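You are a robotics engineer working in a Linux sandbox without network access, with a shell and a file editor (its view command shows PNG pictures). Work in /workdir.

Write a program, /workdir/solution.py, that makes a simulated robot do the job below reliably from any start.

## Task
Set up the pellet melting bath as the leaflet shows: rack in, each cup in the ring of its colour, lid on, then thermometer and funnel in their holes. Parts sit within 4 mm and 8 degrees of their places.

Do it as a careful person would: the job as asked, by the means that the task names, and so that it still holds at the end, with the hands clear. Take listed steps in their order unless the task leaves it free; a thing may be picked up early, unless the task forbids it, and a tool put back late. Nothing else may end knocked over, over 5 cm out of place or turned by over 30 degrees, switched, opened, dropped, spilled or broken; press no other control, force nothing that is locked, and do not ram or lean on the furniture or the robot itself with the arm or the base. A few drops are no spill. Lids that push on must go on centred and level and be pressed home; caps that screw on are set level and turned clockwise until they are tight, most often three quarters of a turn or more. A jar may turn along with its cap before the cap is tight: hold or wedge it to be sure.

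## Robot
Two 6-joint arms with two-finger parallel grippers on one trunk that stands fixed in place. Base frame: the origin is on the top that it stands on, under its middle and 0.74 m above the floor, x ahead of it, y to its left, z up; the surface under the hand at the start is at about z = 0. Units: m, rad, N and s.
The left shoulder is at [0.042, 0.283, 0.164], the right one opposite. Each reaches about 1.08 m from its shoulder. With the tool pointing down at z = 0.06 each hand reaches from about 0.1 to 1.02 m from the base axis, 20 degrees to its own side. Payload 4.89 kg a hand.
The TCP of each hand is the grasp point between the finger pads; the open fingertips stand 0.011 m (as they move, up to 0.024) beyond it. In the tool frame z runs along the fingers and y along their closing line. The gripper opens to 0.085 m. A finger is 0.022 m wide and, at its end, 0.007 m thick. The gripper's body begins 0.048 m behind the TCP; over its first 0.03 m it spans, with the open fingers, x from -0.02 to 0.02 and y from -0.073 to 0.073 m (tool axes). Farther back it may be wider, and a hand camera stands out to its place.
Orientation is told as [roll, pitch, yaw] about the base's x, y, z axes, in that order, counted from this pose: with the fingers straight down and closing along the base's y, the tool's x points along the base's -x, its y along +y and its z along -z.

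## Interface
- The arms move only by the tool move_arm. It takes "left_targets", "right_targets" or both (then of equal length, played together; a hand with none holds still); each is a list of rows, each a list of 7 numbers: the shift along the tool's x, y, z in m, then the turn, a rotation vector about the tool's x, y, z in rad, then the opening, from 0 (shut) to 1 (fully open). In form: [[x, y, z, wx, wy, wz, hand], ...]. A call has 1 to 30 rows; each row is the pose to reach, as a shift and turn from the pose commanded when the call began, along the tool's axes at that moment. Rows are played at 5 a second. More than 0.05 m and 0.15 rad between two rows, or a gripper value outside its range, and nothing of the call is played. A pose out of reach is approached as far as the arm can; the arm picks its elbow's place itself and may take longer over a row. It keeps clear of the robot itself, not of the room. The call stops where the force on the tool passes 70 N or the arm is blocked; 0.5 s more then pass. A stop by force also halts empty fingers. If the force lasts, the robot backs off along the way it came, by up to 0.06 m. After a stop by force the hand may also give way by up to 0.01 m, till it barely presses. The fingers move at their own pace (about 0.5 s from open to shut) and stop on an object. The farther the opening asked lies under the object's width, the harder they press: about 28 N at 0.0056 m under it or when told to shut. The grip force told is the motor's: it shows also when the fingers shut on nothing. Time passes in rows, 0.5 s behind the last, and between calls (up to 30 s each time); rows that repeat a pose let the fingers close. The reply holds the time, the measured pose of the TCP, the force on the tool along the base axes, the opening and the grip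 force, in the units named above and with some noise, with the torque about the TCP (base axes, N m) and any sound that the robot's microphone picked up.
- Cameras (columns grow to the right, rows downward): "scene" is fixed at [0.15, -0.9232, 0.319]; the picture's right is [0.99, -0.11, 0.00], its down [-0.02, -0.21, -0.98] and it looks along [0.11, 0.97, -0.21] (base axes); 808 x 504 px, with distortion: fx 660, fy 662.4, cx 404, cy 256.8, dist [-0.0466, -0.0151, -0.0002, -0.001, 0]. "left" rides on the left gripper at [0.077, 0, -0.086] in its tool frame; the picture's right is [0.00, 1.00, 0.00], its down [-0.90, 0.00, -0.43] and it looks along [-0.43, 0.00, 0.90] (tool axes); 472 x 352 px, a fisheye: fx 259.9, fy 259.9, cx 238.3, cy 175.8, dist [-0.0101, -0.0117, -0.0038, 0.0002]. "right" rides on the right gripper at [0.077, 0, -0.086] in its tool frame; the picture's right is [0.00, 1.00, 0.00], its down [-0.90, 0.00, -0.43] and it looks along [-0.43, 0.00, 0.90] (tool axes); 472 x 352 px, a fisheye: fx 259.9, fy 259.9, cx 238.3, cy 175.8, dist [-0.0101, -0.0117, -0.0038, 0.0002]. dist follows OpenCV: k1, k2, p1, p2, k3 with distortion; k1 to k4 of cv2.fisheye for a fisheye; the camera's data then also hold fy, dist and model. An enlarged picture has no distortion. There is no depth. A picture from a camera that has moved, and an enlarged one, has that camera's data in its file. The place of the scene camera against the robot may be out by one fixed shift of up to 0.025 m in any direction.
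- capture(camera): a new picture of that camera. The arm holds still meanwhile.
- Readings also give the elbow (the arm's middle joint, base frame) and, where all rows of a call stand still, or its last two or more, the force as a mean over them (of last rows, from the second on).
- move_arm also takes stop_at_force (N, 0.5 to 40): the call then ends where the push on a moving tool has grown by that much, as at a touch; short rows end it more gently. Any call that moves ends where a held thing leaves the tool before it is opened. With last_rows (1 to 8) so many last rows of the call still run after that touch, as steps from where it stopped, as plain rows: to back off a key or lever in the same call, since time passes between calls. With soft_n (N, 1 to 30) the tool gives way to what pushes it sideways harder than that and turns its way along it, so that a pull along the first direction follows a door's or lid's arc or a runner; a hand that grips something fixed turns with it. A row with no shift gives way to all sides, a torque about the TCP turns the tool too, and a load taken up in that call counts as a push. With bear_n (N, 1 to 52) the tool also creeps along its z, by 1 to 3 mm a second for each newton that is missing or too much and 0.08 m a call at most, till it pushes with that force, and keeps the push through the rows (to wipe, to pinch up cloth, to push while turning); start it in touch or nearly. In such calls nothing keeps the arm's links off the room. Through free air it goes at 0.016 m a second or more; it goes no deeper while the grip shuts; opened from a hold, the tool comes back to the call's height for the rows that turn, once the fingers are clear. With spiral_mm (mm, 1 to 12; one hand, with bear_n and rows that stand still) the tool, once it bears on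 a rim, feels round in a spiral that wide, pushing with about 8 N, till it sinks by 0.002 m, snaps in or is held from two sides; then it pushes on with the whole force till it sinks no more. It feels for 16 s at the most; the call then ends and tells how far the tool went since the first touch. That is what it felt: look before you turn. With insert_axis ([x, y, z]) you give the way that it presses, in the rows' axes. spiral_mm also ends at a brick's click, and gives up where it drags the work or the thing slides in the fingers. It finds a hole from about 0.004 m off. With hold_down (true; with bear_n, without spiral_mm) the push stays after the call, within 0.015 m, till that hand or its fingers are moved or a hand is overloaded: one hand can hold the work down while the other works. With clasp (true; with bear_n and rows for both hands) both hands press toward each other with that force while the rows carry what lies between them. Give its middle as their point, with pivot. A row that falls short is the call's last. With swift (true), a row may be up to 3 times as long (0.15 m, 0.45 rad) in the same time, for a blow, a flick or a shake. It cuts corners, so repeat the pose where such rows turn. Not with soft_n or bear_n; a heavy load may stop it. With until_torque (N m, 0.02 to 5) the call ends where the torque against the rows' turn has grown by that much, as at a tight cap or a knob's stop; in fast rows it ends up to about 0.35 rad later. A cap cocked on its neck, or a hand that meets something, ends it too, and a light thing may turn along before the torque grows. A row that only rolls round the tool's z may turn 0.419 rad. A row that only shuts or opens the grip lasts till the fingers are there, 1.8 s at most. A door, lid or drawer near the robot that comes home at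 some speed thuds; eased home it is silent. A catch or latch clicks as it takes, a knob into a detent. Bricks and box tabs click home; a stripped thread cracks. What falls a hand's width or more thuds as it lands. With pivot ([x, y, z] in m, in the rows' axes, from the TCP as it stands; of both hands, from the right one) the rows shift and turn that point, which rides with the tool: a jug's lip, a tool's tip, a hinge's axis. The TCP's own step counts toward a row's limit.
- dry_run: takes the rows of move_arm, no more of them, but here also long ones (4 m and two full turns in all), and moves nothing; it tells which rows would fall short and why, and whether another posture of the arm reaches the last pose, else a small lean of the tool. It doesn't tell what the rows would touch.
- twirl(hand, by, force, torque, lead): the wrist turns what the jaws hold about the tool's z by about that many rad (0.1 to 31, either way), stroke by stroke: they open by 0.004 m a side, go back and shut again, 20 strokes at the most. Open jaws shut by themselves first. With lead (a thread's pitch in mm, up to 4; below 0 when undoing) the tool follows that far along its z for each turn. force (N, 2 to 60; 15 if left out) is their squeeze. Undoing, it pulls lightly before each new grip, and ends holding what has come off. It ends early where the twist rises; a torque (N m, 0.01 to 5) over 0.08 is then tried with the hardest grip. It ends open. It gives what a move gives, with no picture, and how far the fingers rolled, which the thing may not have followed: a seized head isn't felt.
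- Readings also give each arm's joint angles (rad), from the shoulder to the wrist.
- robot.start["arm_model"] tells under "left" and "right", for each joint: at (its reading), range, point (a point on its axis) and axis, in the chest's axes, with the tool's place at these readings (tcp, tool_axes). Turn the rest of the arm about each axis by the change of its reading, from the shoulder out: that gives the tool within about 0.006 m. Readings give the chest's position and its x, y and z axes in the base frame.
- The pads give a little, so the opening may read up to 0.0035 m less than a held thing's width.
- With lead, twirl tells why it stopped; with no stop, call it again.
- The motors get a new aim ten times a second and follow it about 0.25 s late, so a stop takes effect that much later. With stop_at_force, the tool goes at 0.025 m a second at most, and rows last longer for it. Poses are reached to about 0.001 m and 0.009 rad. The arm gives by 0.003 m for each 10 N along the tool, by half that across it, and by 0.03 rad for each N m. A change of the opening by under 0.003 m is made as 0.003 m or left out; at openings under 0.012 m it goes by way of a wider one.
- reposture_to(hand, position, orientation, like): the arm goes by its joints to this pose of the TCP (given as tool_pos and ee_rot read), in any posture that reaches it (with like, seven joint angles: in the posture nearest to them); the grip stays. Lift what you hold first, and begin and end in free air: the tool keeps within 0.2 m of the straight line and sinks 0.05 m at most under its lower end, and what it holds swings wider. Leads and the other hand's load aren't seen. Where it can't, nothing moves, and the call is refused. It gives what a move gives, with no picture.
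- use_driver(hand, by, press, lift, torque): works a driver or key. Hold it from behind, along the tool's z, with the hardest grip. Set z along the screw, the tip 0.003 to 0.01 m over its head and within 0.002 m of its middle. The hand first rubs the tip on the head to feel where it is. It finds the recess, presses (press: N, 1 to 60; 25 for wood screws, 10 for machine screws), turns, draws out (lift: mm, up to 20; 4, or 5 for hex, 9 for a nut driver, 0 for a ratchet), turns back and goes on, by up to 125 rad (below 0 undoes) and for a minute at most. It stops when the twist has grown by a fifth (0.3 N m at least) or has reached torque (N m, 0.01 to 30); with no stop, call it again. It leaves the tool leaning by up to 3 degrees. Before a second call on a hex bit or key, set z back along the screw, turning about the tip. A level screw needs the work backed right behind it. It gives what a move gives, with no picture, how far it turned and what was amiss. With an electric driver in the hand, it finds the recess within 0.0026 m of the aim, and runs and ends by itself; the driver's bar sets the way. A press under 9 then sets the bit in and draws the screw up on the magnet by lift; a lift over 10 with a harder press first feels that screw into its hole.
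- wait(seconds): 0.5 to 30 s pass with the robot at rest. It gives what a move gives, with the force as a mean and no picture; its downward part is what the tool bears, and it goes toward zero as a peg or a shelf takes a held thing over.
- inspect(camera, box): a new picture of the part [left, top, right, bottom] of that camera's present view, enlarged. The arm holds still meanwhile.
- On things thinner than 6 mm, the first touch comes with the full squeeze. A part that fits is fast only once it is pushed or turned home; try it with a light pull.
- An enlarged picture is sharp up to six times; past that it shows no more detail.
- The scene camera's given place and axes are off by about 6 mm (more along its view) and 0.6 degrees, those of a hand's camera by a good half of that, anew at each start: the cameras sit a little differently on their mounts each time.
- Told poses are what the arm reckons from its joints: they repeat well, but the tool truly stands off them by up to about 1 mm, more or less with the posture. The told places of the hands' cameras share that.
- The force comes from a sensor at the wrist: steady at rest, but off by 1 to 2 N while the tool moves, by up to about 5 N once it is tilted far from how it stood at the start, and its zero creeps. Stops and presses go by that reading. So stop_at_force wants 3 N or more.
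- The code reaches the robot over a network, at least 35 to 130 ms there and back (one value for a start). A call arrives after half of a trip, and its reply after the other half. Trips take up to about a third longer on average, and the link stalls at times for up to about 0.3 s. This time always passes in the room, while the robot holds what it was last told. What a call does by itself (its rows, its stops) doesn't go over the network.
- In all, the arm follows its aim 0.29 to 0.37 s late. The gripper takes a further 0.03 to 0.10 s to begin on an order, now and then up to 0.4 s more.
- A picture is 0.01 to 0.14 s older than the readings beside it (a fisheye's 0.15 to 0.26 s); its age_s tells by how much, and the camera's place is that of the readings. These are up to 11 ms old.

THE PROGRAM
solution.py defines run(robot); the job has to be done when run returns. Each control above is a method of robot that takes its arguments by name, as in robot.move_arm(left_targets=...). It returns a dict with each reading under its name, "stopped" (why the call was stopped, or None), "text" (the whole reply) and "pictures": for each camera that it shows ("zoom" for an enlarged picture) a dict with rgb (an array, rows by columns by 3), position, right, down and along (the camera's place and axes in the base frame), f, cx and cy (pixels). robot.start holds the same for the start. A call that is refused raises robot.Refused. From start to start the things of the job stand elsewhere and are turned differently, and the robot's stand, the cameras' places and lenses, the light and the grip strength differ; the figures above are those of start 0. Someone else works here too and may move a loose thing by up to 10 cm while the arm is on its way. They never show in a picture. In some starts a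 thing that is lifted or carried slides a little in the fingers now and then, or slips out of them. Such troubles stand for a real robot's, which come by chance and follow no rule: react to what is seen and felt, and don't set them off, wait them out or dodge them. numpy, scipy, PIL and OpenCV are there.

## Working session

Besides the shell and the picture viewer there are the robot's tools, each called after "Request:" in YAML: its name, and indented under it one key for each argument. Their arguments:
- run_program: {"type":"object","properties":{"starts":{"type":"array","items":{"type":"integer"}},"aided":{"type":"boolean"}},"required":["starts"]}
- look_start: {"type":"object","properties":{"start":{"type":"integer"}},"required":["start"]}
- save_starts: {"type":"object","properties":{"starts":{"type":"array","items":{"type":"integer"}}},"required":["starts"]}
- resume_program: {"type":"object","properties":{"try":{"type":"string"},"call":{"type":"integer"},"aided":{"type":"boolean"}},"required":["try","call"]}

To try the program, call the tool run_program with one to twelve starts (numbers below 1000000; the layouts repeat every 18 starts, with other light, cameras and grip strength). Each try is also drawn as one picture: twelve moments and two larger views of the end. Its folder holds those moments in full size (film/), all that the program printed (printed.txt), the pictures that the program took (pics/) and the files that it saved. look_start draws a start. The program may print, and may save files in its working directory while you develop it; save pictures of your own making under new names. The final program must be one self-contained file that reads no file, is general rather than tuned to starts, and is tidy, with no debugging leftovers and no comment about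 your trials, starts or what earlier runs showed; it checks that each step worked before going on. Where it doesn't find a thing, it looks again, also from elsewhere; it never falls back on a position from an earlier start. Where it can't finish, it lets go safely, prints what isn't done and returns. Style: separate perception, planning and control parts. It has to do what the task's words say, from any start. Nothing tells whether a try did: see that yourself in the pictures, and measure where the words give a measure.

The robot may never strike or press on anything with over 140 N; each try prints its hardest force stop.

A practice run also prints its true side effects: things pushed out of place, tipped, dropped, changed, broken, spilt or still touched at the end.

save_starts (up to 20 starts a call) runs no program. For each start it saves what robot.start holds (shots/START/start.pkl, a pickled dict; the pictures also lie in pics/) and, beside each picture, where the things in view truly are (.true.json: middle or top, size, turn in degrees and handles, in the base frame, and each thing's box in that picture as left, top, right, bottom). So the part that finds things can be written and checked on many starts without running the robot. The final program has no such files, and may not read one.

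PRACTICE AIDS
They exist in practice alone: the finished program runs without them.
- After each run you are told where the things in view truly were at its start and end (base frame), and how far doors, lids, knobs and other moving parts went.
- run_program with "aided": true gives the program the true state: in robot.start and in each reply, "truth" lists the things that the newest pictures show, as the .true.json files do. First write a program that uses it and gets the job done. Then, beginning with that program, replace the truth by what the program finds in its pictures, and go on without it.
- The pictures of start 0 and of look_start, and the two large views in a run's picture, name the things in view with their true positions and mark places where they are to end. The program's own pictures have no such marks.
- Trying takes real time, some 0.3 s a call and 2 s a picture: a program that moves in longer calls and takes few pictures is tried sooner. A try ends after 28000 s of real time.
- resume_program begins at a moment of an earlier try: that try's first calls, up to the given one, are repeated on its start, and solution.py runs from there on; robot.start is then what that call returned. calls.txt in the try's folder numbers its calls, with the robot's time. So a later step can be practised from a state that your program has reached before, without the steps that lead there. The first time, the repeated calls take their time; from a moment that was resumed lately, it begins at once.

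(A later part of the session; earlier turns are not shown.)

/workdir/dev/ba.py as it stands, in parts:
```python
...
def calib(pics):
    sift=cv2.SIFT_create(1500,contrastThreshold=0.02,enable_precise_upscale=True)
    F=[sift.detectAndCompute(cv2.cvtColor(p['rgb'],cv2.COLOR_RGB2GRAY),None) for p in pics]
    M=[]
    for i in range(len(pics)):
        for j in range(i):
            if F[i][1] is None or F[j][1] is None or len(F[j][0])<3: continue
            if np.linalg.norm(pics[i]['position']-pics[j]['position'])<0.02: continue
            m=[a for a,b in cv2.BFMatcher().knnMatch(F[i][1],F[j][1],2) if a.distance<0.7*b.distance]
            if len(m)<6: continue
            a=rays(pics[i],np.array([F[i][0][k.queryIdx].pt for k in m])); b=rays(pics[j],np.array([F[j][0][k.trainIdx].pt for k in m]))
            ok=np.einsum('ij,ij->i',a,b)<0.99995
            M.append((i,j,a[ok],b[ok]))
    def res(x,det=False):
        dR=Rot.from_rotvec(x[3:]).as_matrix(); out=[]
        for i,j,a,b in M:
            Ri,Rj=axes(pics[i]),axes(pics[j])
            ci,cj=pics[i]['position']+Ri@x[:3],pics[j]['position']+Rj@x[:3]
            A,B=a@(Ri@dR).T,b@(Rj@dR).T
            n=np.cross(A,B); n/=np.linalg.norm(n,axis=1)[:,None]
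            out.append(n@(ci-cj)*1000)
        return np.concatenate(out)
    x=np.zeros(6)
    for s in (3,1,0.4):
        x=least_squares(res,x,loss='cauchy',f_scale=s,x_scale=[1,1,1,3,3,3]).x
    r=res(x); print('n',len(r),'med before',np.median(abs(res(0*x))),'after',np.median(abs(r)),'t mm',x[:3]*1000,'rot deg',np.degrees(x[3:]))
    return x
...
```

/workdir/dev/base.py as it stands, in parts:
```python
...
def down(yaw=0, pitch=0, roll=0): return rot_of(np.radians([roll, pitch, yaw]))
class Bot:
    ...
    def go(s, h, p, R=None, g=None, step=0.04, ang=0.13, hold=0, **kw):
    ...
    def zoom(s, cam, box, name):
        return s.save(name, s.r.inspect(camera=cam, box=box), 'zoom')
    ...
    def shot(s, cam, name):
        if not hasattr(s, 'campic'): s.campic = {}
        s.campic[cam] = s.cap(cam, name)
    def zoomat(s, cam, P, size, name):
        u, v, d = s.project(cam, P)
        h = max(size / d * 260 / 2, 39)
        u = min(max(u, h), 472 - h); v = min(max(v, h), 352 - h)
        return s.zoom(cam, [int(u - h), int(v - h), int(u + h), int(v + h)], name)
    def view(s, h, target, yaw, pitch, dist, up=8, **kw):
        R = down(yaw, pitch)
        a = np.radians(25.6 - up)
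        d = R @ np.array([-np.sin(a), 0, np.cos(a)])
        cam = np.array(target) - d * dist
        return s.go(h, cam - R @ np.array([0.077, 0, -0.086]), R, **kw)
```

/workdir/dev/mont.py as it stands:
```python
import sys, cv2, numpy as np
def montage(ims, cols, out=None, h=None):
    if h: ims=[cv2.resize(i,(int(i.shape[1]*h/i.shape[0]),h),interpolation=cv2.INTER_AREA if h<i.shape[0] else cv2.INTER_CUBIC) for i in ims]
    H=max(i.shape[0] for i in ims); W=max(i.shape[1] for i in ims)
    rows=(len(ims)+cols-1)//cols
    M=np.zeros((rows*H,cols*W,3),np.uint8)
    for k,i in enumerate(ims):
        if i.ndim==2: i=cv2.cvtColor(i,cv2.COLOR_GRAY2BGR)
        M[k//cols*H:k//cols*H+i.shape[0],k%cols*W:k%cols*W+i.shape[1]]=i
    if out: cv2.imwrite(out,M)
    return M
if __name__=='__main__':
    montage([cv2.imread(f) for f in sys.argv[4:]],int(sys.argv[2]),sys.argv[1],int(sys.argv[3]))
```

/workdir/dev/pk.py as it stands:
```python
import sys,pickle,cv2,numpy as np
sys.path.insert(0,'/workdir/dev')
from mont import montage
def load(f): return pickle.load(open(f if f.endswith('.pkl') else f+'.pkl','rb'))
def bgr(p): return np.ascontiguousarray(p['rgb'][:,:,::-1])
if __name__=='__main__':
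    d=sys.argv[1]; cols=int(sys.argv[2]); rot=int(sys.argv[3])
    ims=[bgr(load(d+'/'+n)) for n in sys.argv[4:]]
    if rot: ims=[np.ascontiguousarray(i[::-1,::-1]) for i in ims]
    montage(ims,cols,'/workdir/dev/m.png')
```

View /workdir/dev/m.png

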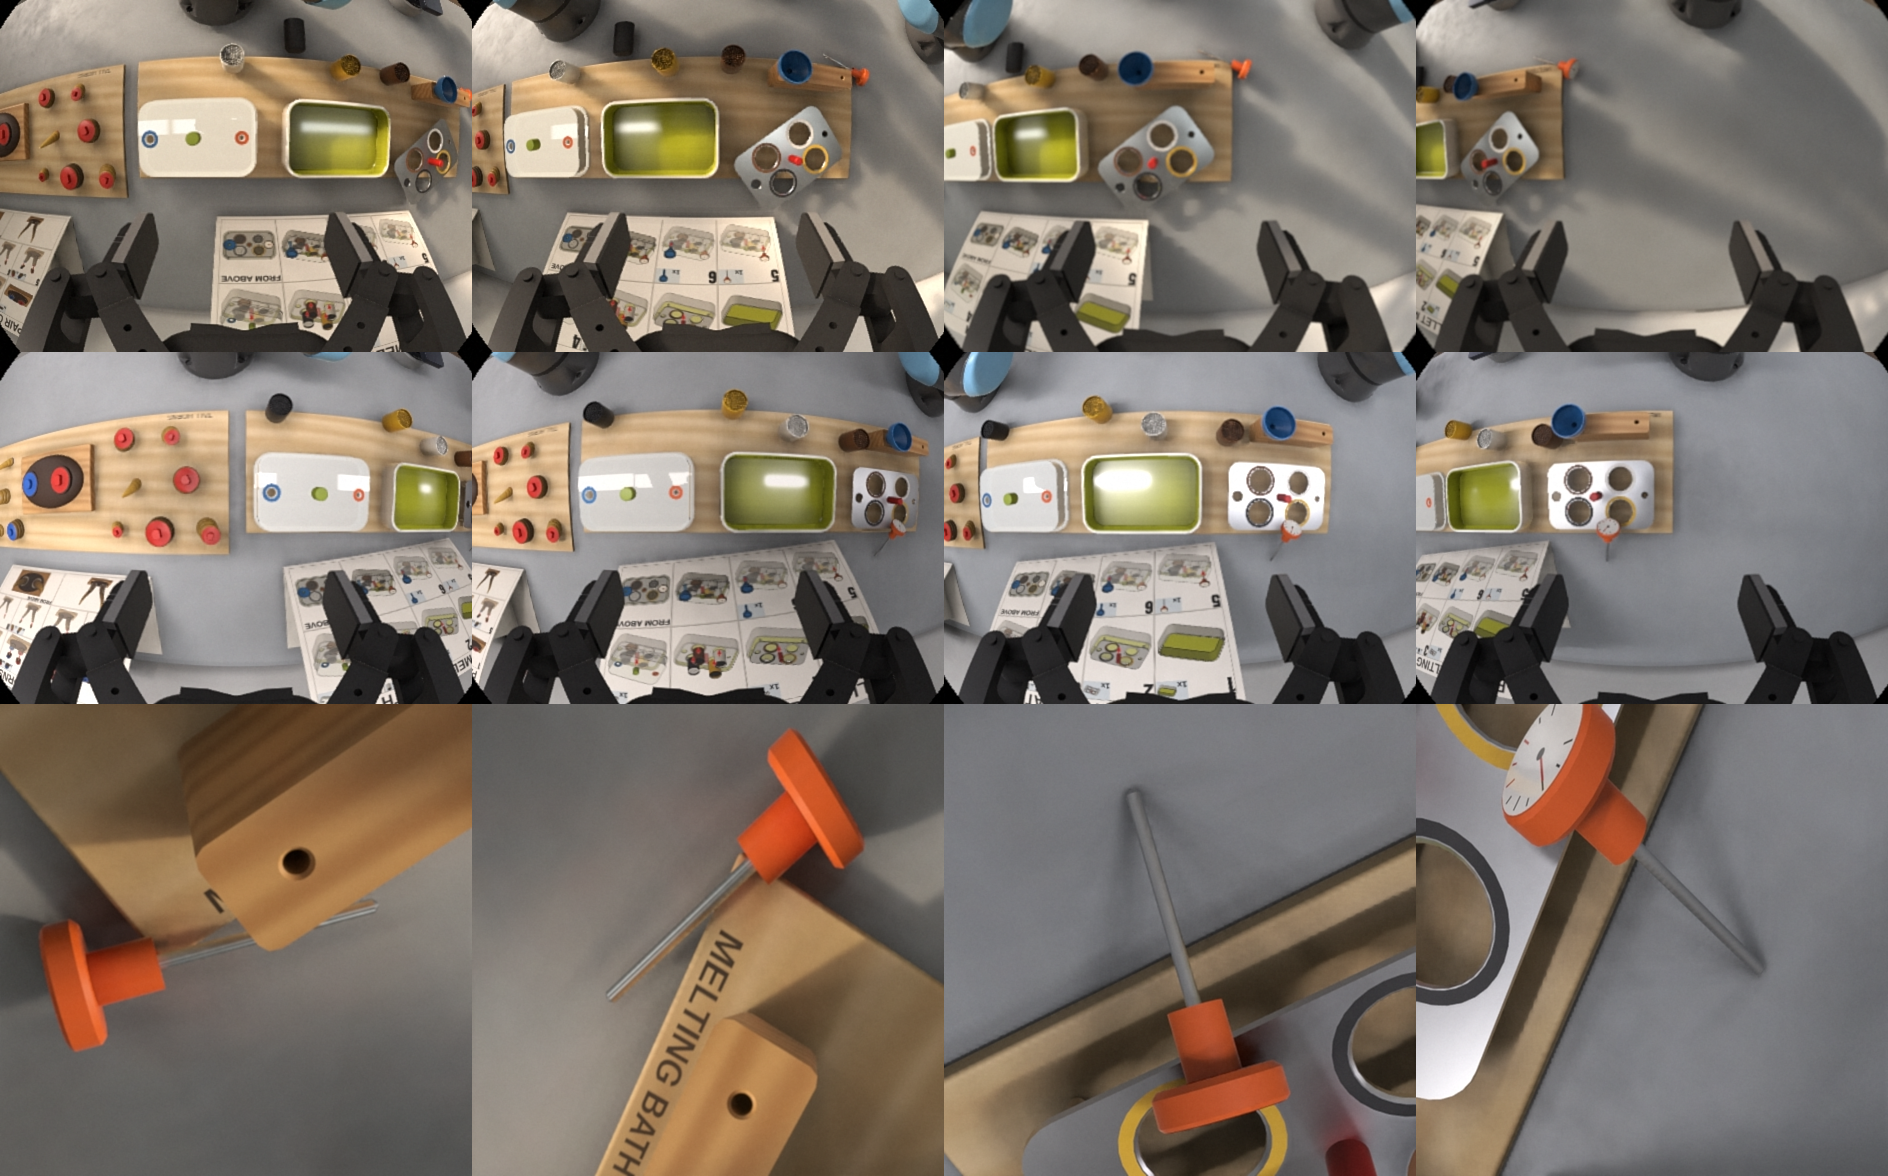

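```bash
cd /workdir; cat > src/00_head.py <<'E'
"""Set up the pellet melting bath: rack, four cups, lid, thermometer, funnel.

The file has five parts:
  models      the shapes of the things and of the robot
  perception  finds things in the hand cameras' pictures by fitting their outlines
  planning    chooses grasps, viewpoints and paths that keep clear of everything
  control     moves the arms and carries out picks and placements
  job         the order of the steps, with a check after each of them

Poses are 4 x 4 matrices in the base frame; lengths are in metres.
"""
from collections import namedtuple
from itertools import product

import cv2
import numpy as np
from scipy import ndimage
from scipy.spatial.transform import Rotation

MM = 0.001
DEG = np.pi / 180
UP = np.array([0.0, 0.0, 1.0])
HANDS = ("left", "right")


def unit(v):
    v = np.asarray(v, float)
    return v / np.maximum(np.linalg.norm(v, axis=-1, keepdims=True), 1e-12)


def turn(vector):
    return Rotation.from_rotvec(vector).as_matrix()


def turn_vector(matrix):
    return Rotation.from_matrix(matrix).as_rotvec()


def pose_of(position=(0, 0, 0), axes=np.eye(3)):
    pose = np.eye(4)
    pose[:3, :3], pose[:3, 3] = axes, position
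    return pose


def level_pose(position, yaw=0.0):
    return pose_of(position, turn(yaw * UP))


def inverse(pose):
    return pose_of(-pose[:3, :3].T @ pose[:3, 3], pose[:3, :3].T)


def apply(pose, points):
    return np.asarray(points, float) @ pose[:3, :3].T + pose[:3, 3]


def shifted(pose, shift):
    return pose_of(pose[:3, 3] + shift, pose[:3, :3])


def turned(pose, vector, about):
    """The pose after a turn about a point."""
    rotation = turn(vector)
    return pose_of(about + rotation @ (pose[:3, 3] - about), rotation @ pose[:3, :3])


def swing(a, b):
    """Rotation vector of the shortest turn from direction a to direction b."""
    axis = np.cross(a, b)
    if np.linalg.norm(axis) < 1e-9:
        axis = np.cross(a, (0.6, 0.64, 0.48))
    return unit(axis) * angle_between(a, b)


def angle_between(a, b):
    return float(np.arctan2(np.linalg.norm(np.cross(a, b)), np.dot(a, b)))


def heading(angle):
    return np.array([np.cos(angle), np.sin(angle), 0.0])


def yaw_of(pose):
    return float(np.arctan2(pose[1, 0], pose[0, 0]))


def tilt_of(pose):
    return angle_between(pose[:3, 2], UP)


def wrap(angle):
    return (angle + np.pi) % (2 * np.pi) - np.pi


def tool_axes(roll, pitch, yaw):
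    """The tool's axes for an orientation as the robot tells it."""
    return Rotation.from_euler("xyz", (roll, pitch, yaw)).as_matrix() @ np.diag([-1.0, 1.0, -1.0])

E
cat > src/10_outline.py <<'E'

# ======================================================================================
# Models
# ======================================================================================

# Hue (degrees), saturation and brightness (the table has 1) of each paint, each as the
# four corners of a trapezoid.
ANY = (-999, -998, 998, 999)
PAINTS = {
    "green": ((48, 56, 85, 100), (0.22, 0.42, 2, 3), (0.10, 0.2, 9, 10)),
    "red": ((-25, -15, 6, 12), (0.25, 0.48, 2, 3), (0.15, 0.3, 9, 10)),
    "orange": ((0, 7, 20, 25), (0.35, 0.58, 2, 3), (0.35, 0.65, 9, 10)),
    "blue": ((190, 200, 225, 240), (0.30, 0.55, 2, 3), (0.08, 0.2, 9, 10)),
    "yellow": ((30, 36, 50, 57), (0.50, 0.70, 2, 3), (0.20, 0.4, 9, 10)),
    "brown": ((2, 11, 27, 34), (0.22, 0.42, 2, 3), (0.08, 0.16, 0.8, 1.15)),
    "wood": ((18, 25, 42, 50), (0.15, 0.28, 0.7, 0.85), (0.30, 0.55, 9, 10)),
    "black": (ANY, (-2, -1, 0.3, 0.55), (-2, -1, 0.42, 0.7)),
    "white": (ANY, (-2, -1, 0.17, 0.32), (0.75, 1.25, 9, 10)),
    "plain": (ANY, ANY, ANY),
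}
PAINT_INDEX = {name: i for i, name in enumerate(PAINTS)}

# Points on edges, each with the edge's direction, its outer side and the paint inside it.
Outline = namedtuple("Outline", "points along outward paint")


def outline_of(points, along, outward, paint):
    points = np.asarray(points, float)
    return Outline(points, np.broadcast_to(along, points.shape), np.broadcast_to(outward, points.shape),
                   np.full(len(points), PAINT_INDEX[paint]))


def joined(*outlines):
    return Outline(*(np.concatenate(field) for field in zip(*outlines)))


def subset(outline, keep):
    return Outline(*(field[keep] for field in outline))


def circle(centre, radius, paint, count=32, hole=False):
    angles = (np.arange(count) + 0.5) * 2 * np.pi / count
    radial = np.stack([np.cos(angles), np.sin(angles), 0 * angles], 1)
    return outline_of(centre + radius * radial, np.cross(UP, radial), -radial if hole else radial, paint)


def line(a, b, outward, paint, step):
    a, b = np.array(a, float), np.array(b, float)
    count = max(2, round(np.linalg.norm(b - a) / step))
    shares = (np.arange(count)[:, None] + 0.5) / count
    return outline_of(a + shares * (b - a), unit(b - a), outward, paint)


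def rounded_box(centre, half_x, half_y, corner, paint, step=8 * MM):
    pieces = []
    arc = circle((0, 0, 0), corner, paint, 16)
    x, y = half_x - corner, half_y - corner
    pieces.append(arc._replace(points=arc.points + np.sign(arc.points) * (x, y, 0)))
    for s in (-1, 1):
        pieces.append(line((-x, s * half_y, 0), (x, s * half_y, 0), (0, s, 0), paint, step))
        pieces.append(line((s * half_x, -y, 0), (s * half_x, y, 0), (s, 0, 0), paint, step))
    whole = joined(*pieces)
    return whole._replace(points=whole.points + centre)


class Lathe:
    """A solid of revolution about z, given as (radius, height, paint) from the bottom up.

    The paint is that of the face above the corner; None leaves that face's edges out.
    """

    def __init__(self, *profile):
        self.corners = np.array([p[:2] for p in profile], float) * MM
        self.paints = [p[2] for p in profile]
        steps = np.diff(self.corners, axis=0)
        self.normals = unit(np.stack([steps[:, 1], -steps[:, 0]], 1))

    def silhouette(self, eye):
        """The outline of the solid as seen from eye."""
        pieces = []
        reach, side = max(np.hypot(*eye[:2]), 1e-9), np.arctan2(eye[1], eye[0])
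        for i, (n_r, n_z) in enumerate(self.normals):
            (r0, z0), (r1, z1), paint = self.corners[i], self.corners[i + 1], self.paints[i]
            if paint is None:
                continue
            cosine = (r0 - n_z * (eye[2] - z0) / n_r) / reach if abs(n_r) > 0.1 else 2
            if abs(cosine) < 0.97 and abs(z1 - z0) > 2 * MM:
                for s in (-1, 1):
                    out = heading(side + s * np.arccos(cosine))
                    pieces.append(line(r0 * out + z0 * UP, r1 * out + z1 * UP, n_r * out + n_z * UP,
                                       paint, 2.5 * MM))
            m_r, m_z = self.normals[i - 1]
            if i > 0 and m_r * n_z - m_z * n_r > 0:
                ring = circle((0, 0, z0), r0, paint, int(np.clip(r0 / 0.4 / MM, 8, 48)))
                ahead, above = ring.outward @ eye - r0, eye[2] - z0
                edge = (m_r * ahead + m_z * above) * (n_r * ahead + n_z * above) < 0
                ring = ring._replace(outward=ring.outward * (m_r + n_r) + UP * (m_z + n_z))
                pieces.append(subset(ring, edge))
        whole = joined(*pieces)
        return subset(whole, ~self.blocks(whole.points + 0.7 * MM * unit(whole.outward), eye))

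    def blocks(self, points, eye, start=-0.1):
        """Which of the sight lines through the points pass through the solid."""
        spans = np.arange(start, 0.1, 2.5 * MM)[:, None, None]
        samples = points + spans * unit(eye - points)
        radii = np.interp(samples[..., 2], self.corners[:, 1], self.corners[:, 0], 0, 0)
        return (np.hypot(samples[..., 0], samples[..., 1]) < radii).any(0)

E
cat > src/20_view.py <<'E'

# ======================================================================================
# Perception
# ======================================================================================

class Camera:
    """What is learnt about a hand's camera: how it really sits, and its colour cast."""

    def __init__(self):
        self.mount = np.eye(4)
        self.grey = np.full(3, 128.0)


def paint_share(hsv, paint):
    """How well colours match a paint, from 0 to 1."""
    share = 1.0
    for k, (a, b, c, d) in enumerate(PAINTS[paint]):
        x = hsv[..., k]
        share = share * np.clip(np.minimum((x - a) / (b - a), (d - x) / (d - c)), 0, 1)
    return share


class View:
    """One picture, with the means to look up points of the room in it."""

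    def __init__(self, picture, camera):
        self.picture, self.camera = picture, camera
        axes = np.stack([picture[k] for k in ("right", "down", "along")], 1)
        self.told = pose_of(picture["position"], Rotation.from_matrix(axes).as_matrix())
        self.fisheye = picture.get("model") == "fisheye"
        self.size = picture["rgb"].shape[1::-1]
        self.free = np.ones(self.size[::-1], np.uint8)
        self.free[:2] = self.free[-2:] = self.free[:, :2] = self.free[:, -2:] = 0
        self.develop()

    def develop(self):
        """Take out the colour cast; keep colours for edge finding and the paints' shares."""
        raw = cv2.GaussianBlur(self.picture["rgb"].astype(np.float32), (0, 0), 0.7)
        glare = np.clip((raw.min(2, keepdims=True) - 215) / 30, 0, 1)
        rgb = raw / self.camera.grey.astype(np.float32)
        self.rgb = rgb + glare * (rgb.mean(2, keepdims=True) - rgb)
        hsv = cv2.cvtColor(self.rgb, cv2.COLOR_RGB2HSV)
        hsv[..., 0] -= 360 * (hsv[..., 0] > 300)
        hsv[..., 1] *= hsv[..., 2] / (hsv[..., 2] + 0.04)
        self.shares = np.stack([paint_share(hsv, paint) for paint in PAINTS], 2).astype(np.float32)

    @property
    def pose(self):
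        return self.told @ self.camera.mount

    @property
    def eye(self):
        return self.pose[:3, 3]

    def project(self, points):
        local, picture = apply(inverse(self.pose), points), self.picture
        if self.fisheye:
            radius = np.maximum(np.hypot(local[..., 0], local[..., 1]), 1e-9)
            angle = np.minimum(np.arctan2(radius, local[..., 2]), 1.3)
            scale = angle * np.polyval([*picture["dist"][::-1], 1], angle ** 2) / radius
        else:
            scale = 1 / np.maximum(local[..., 2], 1e-6)
        focal = picture["f"], picture.get("fy", picture["f"])
        return local[..., :2] * scale[..., None] * focal + (picture["cx"], picture["cy"])

    def cells(self, points):
        """Row and column of the pixel that shows each point."""
        pixels = np.clip(np.rint(self.project(points)), 0, np.subtract(self.size, 1)).astype(int)
        return pixels[..., 1], pixels[..., 0]

    def sees(self, points):
        return self.free[self.cells(points)] > 0

    def colours(self, points):
        pixels = self.project(points).astype(np.float32)
        flat = pixels.reshape(-1, pixels.shape[-2], 2)
        found = cv2.remap(self.rgb, flat, None, cv2.INTER_CUBIC, borderMode=cv2.BORDER_REPLICATE)
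        return found.reshape(*pixels.shape[:-1], 3)

    def pixel_size(self, point):
        return float(np.linalg.norm(point - self.eye)) / self.picture["f"]

    def cover(self, corners):
        """Mark what a convex body hides."""
        hull = cv2.convexHull(np.clip(self.project(corners), -9999, 9999).astype(np.int32))
        cv2.fillConvexPoly(self.free, hull, 0)


def colour_step(a, b):
    """How much two colours differ, relative to their brightness; hue counts double."""
    change = a - b
    grey = change.mean(-1, keepdims=True)
    size = np.sqrt(grey[..., 0] ** 2 + 4 * ((change - grey) ** 2).mean(-1))
    return size / (0.25 + 0.375 * (a + b).mean(-1))


def edge_evidence(step, inside, outside, paint):
    """From 0 to 1: is there an edge, and does the right paint end at it?"""
    match = np.where(paint == PAINT_INDEX["plain"], 0.8, 0.12 + 0.88 * inside * (1 - 0.8 * outside))
    return step ** 2 / (step ** 2 + 0.12 ** 2) * match


def seen_outline(model, pose, view):
    """A model's outline in the base frame; outward is square to the edge and to the sight line."""
    local = model.outline(apply(inverse(pose), view.eye))
    points, along = apply(pose, local.points), local.along @ pose[:3, :3].T
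    across = unit(np.cross(along, points - view.eye))
    side = np.sign(np.sum(across * (local.outward @ pose[:3, :3].T), 1))
    return Outline(points, along, across * side[:, None], local.paint)


def find_edges(view, outline, reach):
    """Search across an outline for its edges: how far out each lies, and its evidence."""
    pixel = view.pixel_size(outline.points.mean(0))
    step = max(0.5 * pixel, reach / 16)
    gap = int(np.clip(round(1.5 * pixel / step), 1, 3))
    count = max(round(reach / step), 3)
    offsets = np.arange(-count - 2 * gap, count + 2 * gap + 1) * step
    samples = outline.points[:, None] + offsets[:, None] * outline.outward[:, None]
    colours = sum(view.colours(samples + k * pixel * outline.along[:, None]) for k in (-1.5, 0, 1.5)) / 3
    shares = view.shares[(*view.cells(samples), outline.paint[:, None])]

    def near(values, shift):
        return values[:, 2 * gap + shift:len(offsets) - 2 * gap + shift]

    slope = np.linalg.norm(near(colours, 1) - near(colours, -1), axis=-1)
    evidence = edge_evidence(colour_step(near(colours, -gap), near(colours, gap)),
                             near(shares, -2 * gap), near(shares, 2 * gap), outline.paint[:, None])
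    peak = np.zeros(slope.shape, bool)
    peak[:, 1:-1] = (slope[:, 1:-1] >= slope[:, :-2]) & (slope[:, 1:-1] > slope[:, 2:])
    places = np.arange(-count, count + 1)
    merit = peak * evidence * (0.5 + 0.5 * slope / (slope.max(1, keepdims=True) + 1e-9))
    best = np.clip(np.argmax(merit * np.exp(-0.7 * (places / count) ** 2), 1), 1, 2 * count - 1)
    rows = np.arange(len(best))
    before, at, after = (slope[rows, best + k] for k in (-1, 0, 1))
    fraction = np.clip(0.5 * (after - before) / np.maximum(2 * at - before - after, 1e-9), -0.5, 0.5)
    return (places[best] + fraction) * step, (peak * evidence)[rows, best]


def edge_equations(model, pose, view, reach):
    """Linear equations for a small shift and turn that lays the model on the picture's edges."""
    outline = seen_outline(model, pose, view)
    outline = subset(outline, view.sees(outline.points))
    if len(outline.points) < 6:
        return outline, np.zeros(len(outline.points)), np.zeros(len(outline.points))
    return (outline, *find_edges(view, outline, reach))


def lever_rows(outline, about):
    return np.hstack([outline.outward, np.cross(outline.points - about, outline.outward)])


def solve_robustly(rows, offsets, weights, scale, prior, pull):
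    """Least squares that discounts stray edges; the prior draws the answer toward pull."""
    answer = np.zeros(rows.shape[1])
    for _ in range(4):
        trust = weights / (1 + ((offsets - rows @ answer) / scale) ** 2) ** 2
        answer = np.linalg.solve(rows.T @ (rows * trust[:, None]) + prior,
                                 rows.T @ (trust * offsets) + prior @ pull)
    return answer

E
cat > dev/measure.py <<'E'
import sys,glob,pickle
sys.path.insert(0,'/workdir/dev')
from pk import load,bgr
from mont import montage
exec(open('/workdir/src/00_head.py').read()+open('/workdir/src/10_outline.py').read()+open('/workdir/src/20_view.py').read())
np.set_printoptions(precision=2,suppress=True,linewidth=200)
class M:
    def __init__(s,fn,**d): s.fn=fn; s.d=dict(d)
    def outline(s,eye): return s.fn(eye,**{k:v*MM for k,v in s.d.items()})
def draw(model,pose,view,k=1):
    im=cv2.resize(bgr(view.picture),None,fx=k,fy=k,interpolation=cv2.INTER_CUBIC)
    o=seen_outline(model,pose,view)
    for u,v in view.project(o.points):
        if 0<u<2000 and 0<v<2000: cv2.circle(im,(int(round((u+.5)*k-.5)),int(round((v+.5)*k-.5))),1,(255,0,255),-1)
    return im
def joint(model,pose,views,free=(),cal=False,reaches=(8,6,4,3,2,1.5,1,1,1),sig=(20,20,20,20,20,20)):
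    cams=list({id(v.camera):v.camera for v in views}.values()) if cal else []
    n=6+6*len(cams)+len(free); p0=pose.copy()
    for reach in reaches:
        A,b,w=[],[],[]
        for v in views:
            full=seen_outline(model,pose,v); keep=v.sees(full.points); o=subset(full,keep)
            if keep.sum()<6: continue
            off,ev=find_edges(v,o,reach*MM)
            r=np.zeros((len(off),n)); r[:,:6]=lever_rows(o,pose[:3,3])
            for i,c in enumerate(cams):
                if c is v.camera:
                    L=lever_rows(o,v.eye); R=v.pose[:3,:3]
                    r[:,6+6*i:12+6*i]=-np.hstack([L[:,:3]@R,L[:,3:]@R])
            for j,k in enumerate(free):
                for e in (1e-3,-1e-3):
                    model.d[k]+=e; f2=seen_outline(model,pose,v); model.d[k]-=e
                    if len(f2.points)==len(full.points):
                        r[:,6+6*len(cams)+j]=np.sum((f2.points-full.points)[keep]*o.outward,1)/(e*MM); break
            A.append(r);b.append(off);w.append(ev/(0.3*MM)**2/5)
        A,b,w=np.vstack(A),np.concatenate(b),np.concatenate(w)
        s=np.r_[np.array(sig[:3])*MM,np.array(sig[3:])*DEG,np.tile([5*MM]*3+[0.5*DEG]*3,len(cams)),[2*MM]*len(free)]
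        pull=np.zeros(n); pull[:3]=p0[:3,3]-pose[:3,3]; pull[3:6]=turn_vector(p0[:3,:3]@pose[:3,:3].T)
        x=solve_robustly(A,b,w,reach*MM*0.7,np.diag(1/s**2),pull)
        pose=shifted(turned(pose,x[3:6],pose[:3,3]),x[:3])
        for i,c in enumerate(cams): c.mount=c.mount@pose_of(x[6+6*i:9+6*i],turn(x[9+6*i:12+6*i]))
        for j,k in enumerate(free): model.d[k]+=x[6+6*len(cams)+j]/MM
    print(' pos',pose[:3,3]*1000,'yaw %.2f tilt %.2f'%(yaw_of(pose)/DEG,tilt_of(pose)/DEG),'res %.3f'%(np.median(abs(b[w>w.max()*0.3]))/MM),{k:round(float(model.d[k]),2) for k in free})
    for c in cams: print('   mount',c.mount[:3,3]*1000,turn_vector(c.mount[:3,:3])/DEG)
    return pose
def grey_of(p):
    a=p['rgb'][20:200,60:410].reshape(-1,3).astype(float); s=(a.max(1)-a.min(1))/(a.max(1)+1)
    return np.median(a[(s<0.25)&(a.max(1)>50)&(a.max(1)<190)],0)
def bath(eye,ix,iy,ic,ox,oy,oc): return joined(rounded_box((0,0,48*MM),ix,iy,ic,'green'),rounded_box((0,0,48*MM),ox,oy,oc,'white'))
if __name__=='__main__':
  for s,y in((7,-205),(11,-5)):
    cams={h:Camera() for h in 'RL'}
    for h in 'RL': cams[h].grey=grey_of(load(f'/workdir/runs/007_start{s}/S_{h}0')); print(cams[h].grey)
    views=[View(load(f'/workdir/runs/007_start{s}/Z_{h}{i}'),cams[h]) for h in 'RL' for i in range(3)]
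    m=M(bath,ix=94,iy=60,ic=18,ox=98,oy=64,oc=22)
    p=joint(m,level_pose((.346,y*MM,.009),-90*DEG),views,cal=True,sig=(20,20,20,1,1,20))
    p=joint(m,p,views,free=list(m.d),cal=True,reaches=(1.5,1,1,1))
    p=joint(m,p,views[:3],cal=True,reaches=(1.5,1,1,1))
    p=joint(m,p,views[3:],cal=True,reaches=(1.5,1,1,1))
    montage([draw(m,p,v) for v in views],3,'/workdir/dev/m.png')
E
python3 dev/measure.py
```

```text
[120. 114. 106.]
[113. 111. 107.]
 pos [ 346.26 -205.17   10.05] yaw -91.81 tilt 0.07 res 0.195 {}
   mount [ 1.87  3.53 -6.01] [ 0.05 -0.44  1.71]
   mount [ 3.57 -6.48 -8.62] [-0.78 -0.11  1.86]
 pos [ 346.32 -205.17    9.7 ] yaw -91.83 tilt 0.14 res 0.162 {'ix': 93.23, 'iy': 59.39, 'ic': 22.04, 'ox': 97.1, 'oy': 63.4, 'oc': 25.82}
   mount [ 3.18  3.61 -2.59] [ 0.15 -0.67  1.67]
   mount [ 4.28 -5.53 -4.84] [-0.56 -0.25  1.86]
 pos [ 346.06 -205.38    9.78] yaw -92.05 tilt 0.23 res 0.144 {}
   mount [ 3.52  2.38 -2.91] [-0.04 -0.8   1.86]
 pos [ 346.49 -205.01    9.29] yaw -90.75 tilt 0.07 res 0.110 {}
   mount [ 3.09 -5.18 -4.47] [-0.47  0.11  0.81]
[159. 156. 156.]
[139. 140. 145.]
 pos [346.06  -5.3    8.72] yaw -90.39 tilt 0.03 res 0.105 {}
   mount [ 2.3   1.35 -0.11] [ 0.39 -0.23  0.41]
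   mount [ 0.37 -3.36 -0.12] [-0.09  0.    0.22]
 pos [346.1   -5.3    8.77] yaw -90.33 tilt 0.09 res 0.092 {'ix': 94.57, 'iy': 60.29, 'ic': 22.33, 'ox': 98.5, 'oy': 64.23, 'oc': 26.34}
   mount [ 2.41  1.47 -1.46] [ 0.38 -0.24  0.34]
   mount [ 0.1  -3.31 -1.51] [-0.12  0.06  0.18]
 pos [346.17  -5.47   9.22] yaw -90.71 tilt 0.22 res 0.093 {}
   mount [ 3.22  0.8  -1.99] [ 0.25 -0.44  0.67]
 pos [346.05  -5.14   8.28] yaw -89.94 tilt 0.04 res 0.082 {}
   mount [-0.79 -2.79 -0.96] [-0.01  0.28 -0.17]
```

```bash
cd /workdir; python3 - <<'E'
import re
s=open('dev/measure.py').read()
s=s.replace("        x=solve_robustly","        for i,c in enumerate(cams): pull[6+6*i:12+6*i]=-np.r_[c.mount[:3,3],turn_vector(c.mount[:3,:3])]\n        x=solve_robustly").replace("[5*MM]*3+[0.5*DEG]*3","[3*MM]*3+[0.2*DEG]*3")
open('dev/measure.py','w').write(s)
E
cat > dev/meas2.py <<'E'
exec(open('/workdir/dev/measure.py').read().split("if __name__")[0])
D='/workdir/runs/006_start3/'
cams={h:Camera() for h in 'RL'}
for h in 'RL': cams[h].grey=grey_of(load(D+h+'0'))
V=lambda n:View(load(D+n),cams[n[0]])
views=[V(f'Rbath{i}') for i in range(7)]
m=M(bath,ix=94,iy=60,ic=22,ox=98,oy=64,oc=26)
p=joint(m,level_pose((.346,-.105,.009),-90*DEG),views,cal=True,sig=(20,20,20,1,1,20))
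p=joint(m,p,views,free=list(m.d),cal=True,reaches=(1.5,1,1,1))
ims=[draw(m,p,v) for v in views[2:3]]
def lid(eye,hx,ro,rb,io,ib,zt,kr,kz):
    return joined(circle((-hx,0,zt),ro,'orange'),circle((hx,0,zt),rb,'blue'),circle((-hx,0,zt),io,'orange',hole=True),circle((hx,0,zt),ib,'blue',hole=True),
       Lathe((0,zt/MM,None),(kr/MM,zt/MM,'green'),(kr/MM,kz/MM-1,'green'),(kr/MM-1,kz/MM,'green'),(0,kz/MM,None)).silhouette(eye))
views=[V(f'Rlid{k}{i}') for i in range(4) for k in ('','o','b')]
m=M(lid,hx=76,ro=12,rb=15,io=5.5,ib=9,zt=43,kr=11,kz=65)
p=joint(m,level_pose((.346,-.35,.009),-90*DEG),views,sig=(20,20,.01,.1,.1,20),free=list(m.d),reaches=(4,3,3,2,2,1.5,1,1,1,1))
ims+=[draw(m,p,v) for v in views[3:6]]
m2=M(lambda eye,x,y,c,z:rounded_box((0,0,z),x,y,c,'plain'),x=103,y=69,c=31,z=0)
ims+=[draw(m2,p,views[6])]
def rack(eye,cx,cy,ro,zt,hx,h1,h2,pr,pz,x,y,c):
    return joined(*[circle((a*cx,b*cy,zt),ro,'plain') for a in(-1,1) for b in(-1,1)],circle((-hx,0,zt),h1,'plain'),circle((hx,0,zt),h2,'plain'),rounded_box((0,0,zt),x,y,c,'plain'),
       Lathe((0,zt/MM,None),(pr/MM,zt/MM,'red'),(pr/MM,pz/MM-1.5,'red'),(pr/MM-1.5,pz/MM,'red'),(0,pz/MM,None)).silhouette(eye))
views=[V(f'Lrack{i}') for i in range(5)]
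m=M(rack,cx=36,cy=28,ro=25,zt=28,hx=76,h1=6,h2=9,pr=7,pz=68,x=91,y=57,c=20)
p=joint(m,level_pose((.35,.13,.009),-90*DEG),views,sig=(20,20,3,.1,.1,20),cal=True)
p=joint(m,pose_of((p[0,3],p[1,3],.009),p[:3,:3]),views,sig=(20,20,.01,.1,.1,20),cal=True,free=list(m.d),reaches=(3,3,2,2,1.5,1,1,1,1))
ims+=[draw(m,p,v) for v in (views[0],views[2],views[3])]
montage(ims,4,'/workdir/dev/m.png')
pickle.dump({h:c.mount for h,c in cams.items()},open(D+'mount.p','wb'))
E
python3 dev/meas2.py
```

```text
 pos [ 346.21 -104.89    7.81] yaw -90.24 tilt 0.07 res 0.092 {}
   mount [-2.76  2.86 -0.88] [ 0.24 -0.12 -0.03]
 pos [ 346.22 -104.89    7.76] yaw -90.23 tilt 0.09 res 0.085 {'ix': 93.24, 'iy': 59.43, 'ic': 21.99, 'ox': 97.19, 'oy': 63.47, 'oc': 26.17}
   mount [-2.75  2.51  1.48] [ 0.23 -0.11 -0.04]
 pos [ 346.11 -349.86    9.  ] yaw -90.26 tilt 0.06 res 0.140 {'hx': 75.45, 'ro': 11.05, 'rb': 14.66, 'io': 5.3, 'ib': 8.89, 'zt': 42.53, 'kr': 10.76, 'kz': 63.7}
 pos [349.91 129.74  10.  ] yaw -90.17 tilt 0.03 res 0.197 {}
   mount [-1.69  0.88 -7.65] [ 0.23  0.15 -0.03]
 pos [349.96 129.8    9.  ] yaw -90.15 tilt 0.07 res 0.096 {'cx': 34.78, 'cy': 26.12, 'ro': 24.77, 'zt': 29.2, 'hx': 73.46, 'h1': 5.6, 'h2': 8.96, 'pr': 6.62, 'pz': 66.56, 'x': 87.78, 'y': 54.92, 'c': 18.47}
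   mount [-1.76 -0.88  1.17] [ 0.12  0.18 -0.02]
```

View /workdir/dev/m.png

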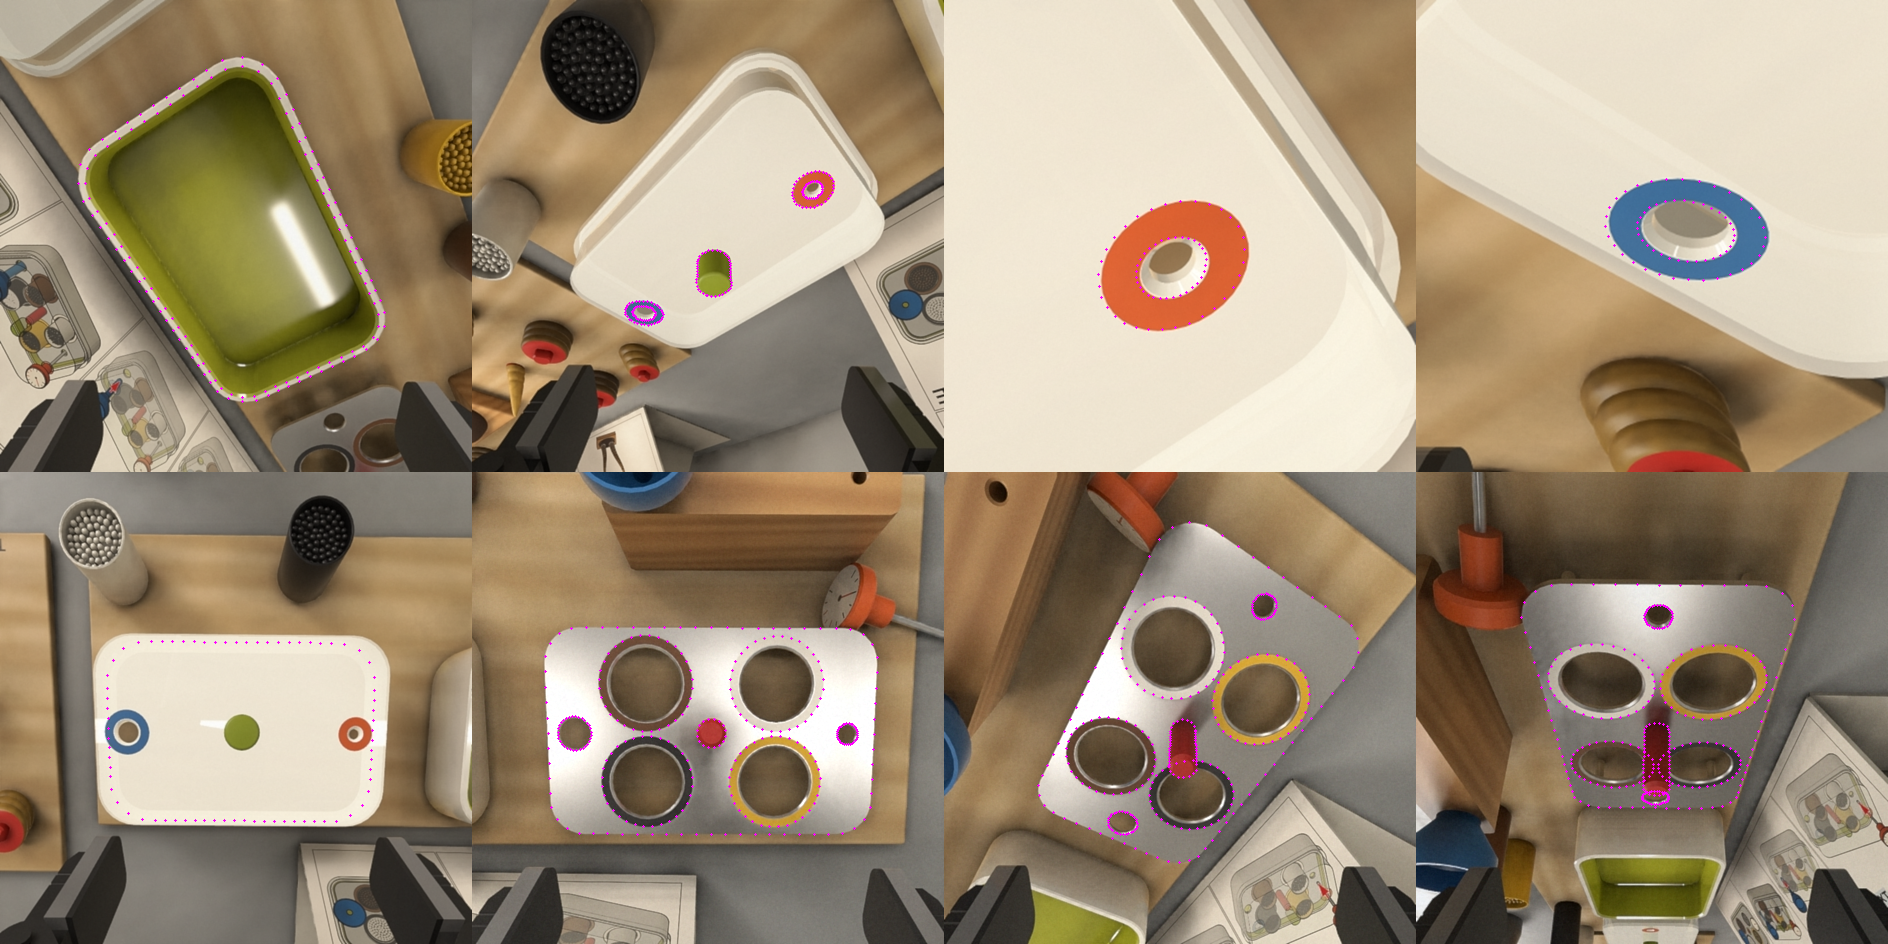

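```bash
cd /workdir; cat dev/base.py > solution.py; cat >> solution.py <<'E'
def run(robot):
    b = Bot(robot)
    for h in ('left', 'right'):
        p, R = b.pose(h); b.go(h, [p[0] - 0.02, p[1], 0.4], R)
    b.go('left', [0.38, 0.4, 0.36], down(0, 15))
    B = [0.346, -0.105, 0.055]
    for h, H, s in (('right', 'R', 1), ('left', 'L', -1)):
        for i, (yaw, pitch, dist) in enumerate([(0, 15, 0.42), (0, -20, 0.36), (0, 10, 0.19), (-90, -20, 0.24), (-90, -10, 0.4), (0, 0, 0.3), (90, -15, 0.26)]):
            b.view(h, B, yaw * s, pitch, dist, hold=3)
            b.shot(h, f'{H}{i}'); b.zoomat(h, B, 0.24, f'{H}bath{i}')
            if i == 0:
                b.zoom(h, [86, 50, 386, 350], f'{H}fing')
            if i in (1, 3, 4) and h == 'right':
                b.zoomat(h, [0.346, -0.35, 0.05], 0.24, f'Rlid{i}')
        if h == 'right':
            b.go(h, [0.35, -0.2, 0.33], down(0, 0))
            for i, (yaw, pitch, dist) in enumerate([(0, 10, 0.18), (-90, -25, 0.2), (0, 10, 0.35)]):
                b.view(h, [0.346, -0.35, 0.05], yaw, pitch, dist, hold=3)
                b.shot(h, f'RL{i}'); b.zoomat(h, [0.346, -0.35, 0.05], 0.22, f'Rlid{i + 5}')
            b.go(h, [0.38, -0.42, 0.36], down(0, 15))
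    b.go('left', [0.35, 0.1, 0.33], down(0, 0))
    K = [0.35, 0.13, 0.04]
    for i, (yaw, pitch, dist) in enumerate([(0, 10, 0.19), (0, 10, 0.36), (90, -20, 0.25), (0, 0, 0.25), (-90, -35, 0.22), (-150, -20, 0.25)]):
        b.view('left', K if i < 4 else [0.29, 0.2, 0.04], yaw, pitch, dist, hold=3)
        b.shot('left', f'LK{i}')
        b.zoomat('left', K, 0.21, f'Lrack{i}')
        b.zoomat('left', [0.285, 0.247, 0.016], 0.12, f'Lth{i}')
        b.zoomat('left', [0.238, 0.14, 0.08], 0.17, f'Lhold{i}')
    b.go('left', [0.33, 0.2, 0.25], down(-90, 0))
    b.go('left', [0.238, 0.1, 0.2], down(-90, 0))
    b.go('left', [0.238, 0.1, 0.115], down(-90, 0), stop_at_force=10)
    b.go('left', [0.238, 0.1, 0.115], down(-90, 0), g=0, hold=3)
    b.go('left', [0.238, 0.1, 0.22], down(-90, 0), step=0.02)
    b.go('left', [0.35, 0.1, 0.25], down(-90, 0), hold=3)
    b.shot('left', 'Lheld'); b.zoomat('left', [0.35, 0.1, 0.21], 0.12, 'Lheldz')
    b.go('right', [0.35, -0.15, 0.3], down(90, 0))
    b.view('right', [0.35, 0.1, 0.23], 90, -64, 0.25, hold=3)
    b.shot('right', 'Rfun'); b.zoomat('right', [0.35, 0.1, 0.21], 0.11, 'Rfunz')
    b.zoomat('right', [0.35, 0.1, 0.30], 0.2, 'Rgrip')
    b.go('left', [0.35, 0.1, 0.25], down(0, 0), hold=3)
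    b.shot('right', 'Rfun2'); b.zoomat('right', [0.33, 0.1, 0.31], 0.22, 'Rgrip2')
E
```

```text
(no output)
```

Request:
run_program:
  starts: [21]
  aided: true

```text
start 21: the program ran to its end; ended at 118 s after 108 calls; force stops 0; side effects: mb funnel is still touched; picture: runs/008_start21/film.png
truly, at the start (base frame, m): cup rack middle [0.35, 0.13, 0.043], turned -90.0 degrees; white pellet cup middle [0.233, -0.438, 0.039], turned 108.0 degrees; brown pellet cup middle [0.206, -0.022, 0.039], turned 81.0 degrees; yellow pellet cup middle [0.211, -0.097, 0.039], turned -117.0 degrees; black pellet cup middle [0.23, -0.305, 0.039], turned 53.0 degrees; bath lid middle [0.346, -0.35, 0.042], turned -90.0 degrees; dial thermometer middle [0.285, 0.247, 0.016], turned -66.0 degrees; filling funnel middle [0.238, 0.1, 0.068], turned -90.0 degrees; bath leaflet middle [0.534, -0.091, 0.133], turned -91.0 degrees; melting bath middle [0.346, -0.105, 0.033], turned -90.0 degrees; bath board middle [0.31, -0.105, 0.04], turned -90.0 degrees; red-jointed horn segment middle [0.413, -0.531, 0.026], turned -109.0 degrees
truly, at the end (base frame, m): cup rack middle [0.35, 0.13, 0.043], turned -90.0 degrees; white pellet cup middle [0.233, -0.438, 0.039], turned 108.0 degrees; brown pellet cup middle [0.206, -0.022, 0.039], turned 81.0 degrees; yellow pellet cup middle [0.211, -0.097, 0.039], turned -117.0 degrees; black pellet cup middle [0.23, -0.305, 0.039], turned 53.0 degrees; bath lid middle [0.346, -0.35, 0.042], turned -90.0 degrees; dial thermometer middle [0.285, 0.247, 0.016], turned -66.0 degrees; filling funnel middle [0.35, 0.1, 0.202], turned 0.0 degrees; melting bath middle [0.346, -0.105, 0.033], turned -90.0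 degrees; bath leaflet middle [0.534, -0.091, 0.133], turned -91.0 degrees; bath board middle [0.31, -0.105, 0.04], turned -90.0 degrees
```

```bash
cd /workdir; cat > dev/meas3.py <<'E'
exec(open('/workdir/dev/measure.py').read().split("if __name__")[0])
src=open('/workdir/dev/meas2.py').read()
exec(src[src.index('def lid'):src.index('views=[V(f\'Rlid')]); exec(src[src.index('def rack'):src.index('views=[V(f\'Lrack')])
D='/workdir/runs/008_start21/'
cams={h:Camera() for h in 'RL'}
for h in 'RL': cams[h].grey=grey_of(load(D+h+'0'))
V=lambda n:View(load(D+n),cams[n[0]])
for h in 'RL':
    views=[V(f'{h}bath{i}') for i in range(7)]
    m=M(bath,ix=94,iy=60,ic=22,ox=98,oy=64,oc=26)
    p=joint(m,level_pose((.346,-.105,.009),-90*DEG),views,cal=True,sig=(20,20,20,1,1,20))
    p=joint(m,p,views,free=list(m.d),cal=True,reaches=(1.5,1,1,1,1,1))
    for v in views: joint(m,p,[v],reaches=(1.5,1,1,1),sig=(20,20,20,.01,.01,20))
views=[V(f'Rlid{i}') for i in (1,3,4,5,6,7)]
m=M(lid,hx=76,ro=11,rb=15,io=5.5,ib=9,zt=43,kr=11,kz=65)
p=joint(m,level_pose((.346,-.35,.009),-90*DEG),views,sig=(20,20,.01,.1,.1,20),free=list(m.d),reaches=(4,3,3,2,2,1.5,1,1,1,1))
views=[V(f'Lrack{i}') for i in range(6)]
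m=M(rack,cx=36,cy=27,ro=25.5,zt=30,hx=76,h1=6,h2=9,pr=7,pz=68,x=91,y=57,c=19)
p=joint(m,level_pose((.35,.13,.009),-90*DEG),views,sig=(20,20,.01,.1,.1,20),free=list(m.d),reaches=(3,3,2,2,1.5,1,1,1,1))
pickle.dump({h:c.mount for h,c in cams.items()},open(D+'mount.p','wb'))
E
python3 dev/meas3.py
```

```text
 pos [ 346.12 -104.22    9.07] yaw -89.85 tilt 0.06 res 0.105 {}
   mount [ 0.85  3.79 -3.45] [-0.28 -0.06 -0.1 ]
 pos [ 346.15 -104.21    9.09] yaw -89.86 tilt 0.01 res 0.107 {'ix': 93.96, 'iy': 59.87, 'ic': 22.2, 'ox': 97.84, 'oy': 63.87, 'oc': 26.2}
   mount [ 0.84  3.72 -3.03] [-0.29 -0.06 -0.09]
 pos [ 346.09 -104.21    8.96] yaw -89.85 tilt 0.01 res 0.047 {}
 pos [ 346.18 -104.02    8.85] yaw -89.78 tilt 0.01 res 0.093 {}
 pos [ 346.18 -104.39    8.95] yaw -89.88 tilt 0.01 res 0.063 {}
 pos [ 346.22 -104.23    9.11] yaw -89.90 tilt 0.01 res 0.083 {}
 pos [ 346.04 -104.53    9.  ] yaw -89.85 tilt 0.01 res 0.086 {}
 pos [ 346.16 -104.08    9.25] yaw -89.87 tilt 0.01 res 0.102 {}
 pos [ 346.22 -104.55    9.37] yaw -89.86 tilt 0.01 res 0.082 {}
 pos [ 345.57 -105.49    8.68] yaw -90.36 tilt 0.17 res 0.126 {}
   mount [ 1.21 -2.67 -0.7 ] [-0.23 -0.55  0.05]
 pos [ 345.59 -105.5     8.65] yaw -90.36 tilt 0.13 res 0.117 {'ix': 93.84, 'iy': 59.83, 'ic': 22.18, 'ox': 97.84, 'oy': 63.88, 'oc': 26.24}
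   mount [ 1.22 -2.73 -0.12] [-0.23 -0.55  0.04]
 pos [ 345.64 -105.47    8.36] yaw -90.36 tilt 0.13 res 0.041 {}
 pos [ 345.73 -105.66    8.89] yaw -90.31 tilt 0.13 res 0.073 {}
 pos [ 345.58 -105.43    8.45] yaw -90.35 tilt 0.13 res 0.070 {}
 pos [ 345.63 -105.67    8.87] yaw -90.40 tilt 0.13 res 0.076 {}
 pos [ 345.56 -105.76    8.23] yaw -90.39 tilt 0.13 res 0.085 {}
 pos [ 345.59 -105.32    8.8 ] yaw -90.32 tilt 0.13 res 0.104 {}
 pos [ 345.51 -105.27    8.82] yaw -90.32 tilt 0.13 res 0.073 {}
 pos [ 346.55 -349.73    9.  ] yaw -89.87 tilt 0.05 res 0.198 {'hx': 76.03, 'ro': 11.18, 'rb': 14.76, 'io': 5.29, 'ib': 8.91, 'zt': 43.62, 'kr': 10.98, 'kz': 65.01}
 pos [349.95 129.93   9.  ] yaw -90.36 tilt 0.05 res 0.204 {'cx': 36.01, 'cy': 27.06, 'ro': 25.65, 'zt': 29.36, 'hx': 76.07, 'h1': 5.74, 'h2': 9.26, 'pr': 6.9, 'pz': 68.06, 'x': 91.01, 'y': 56.84, 'c': 19.23}
```

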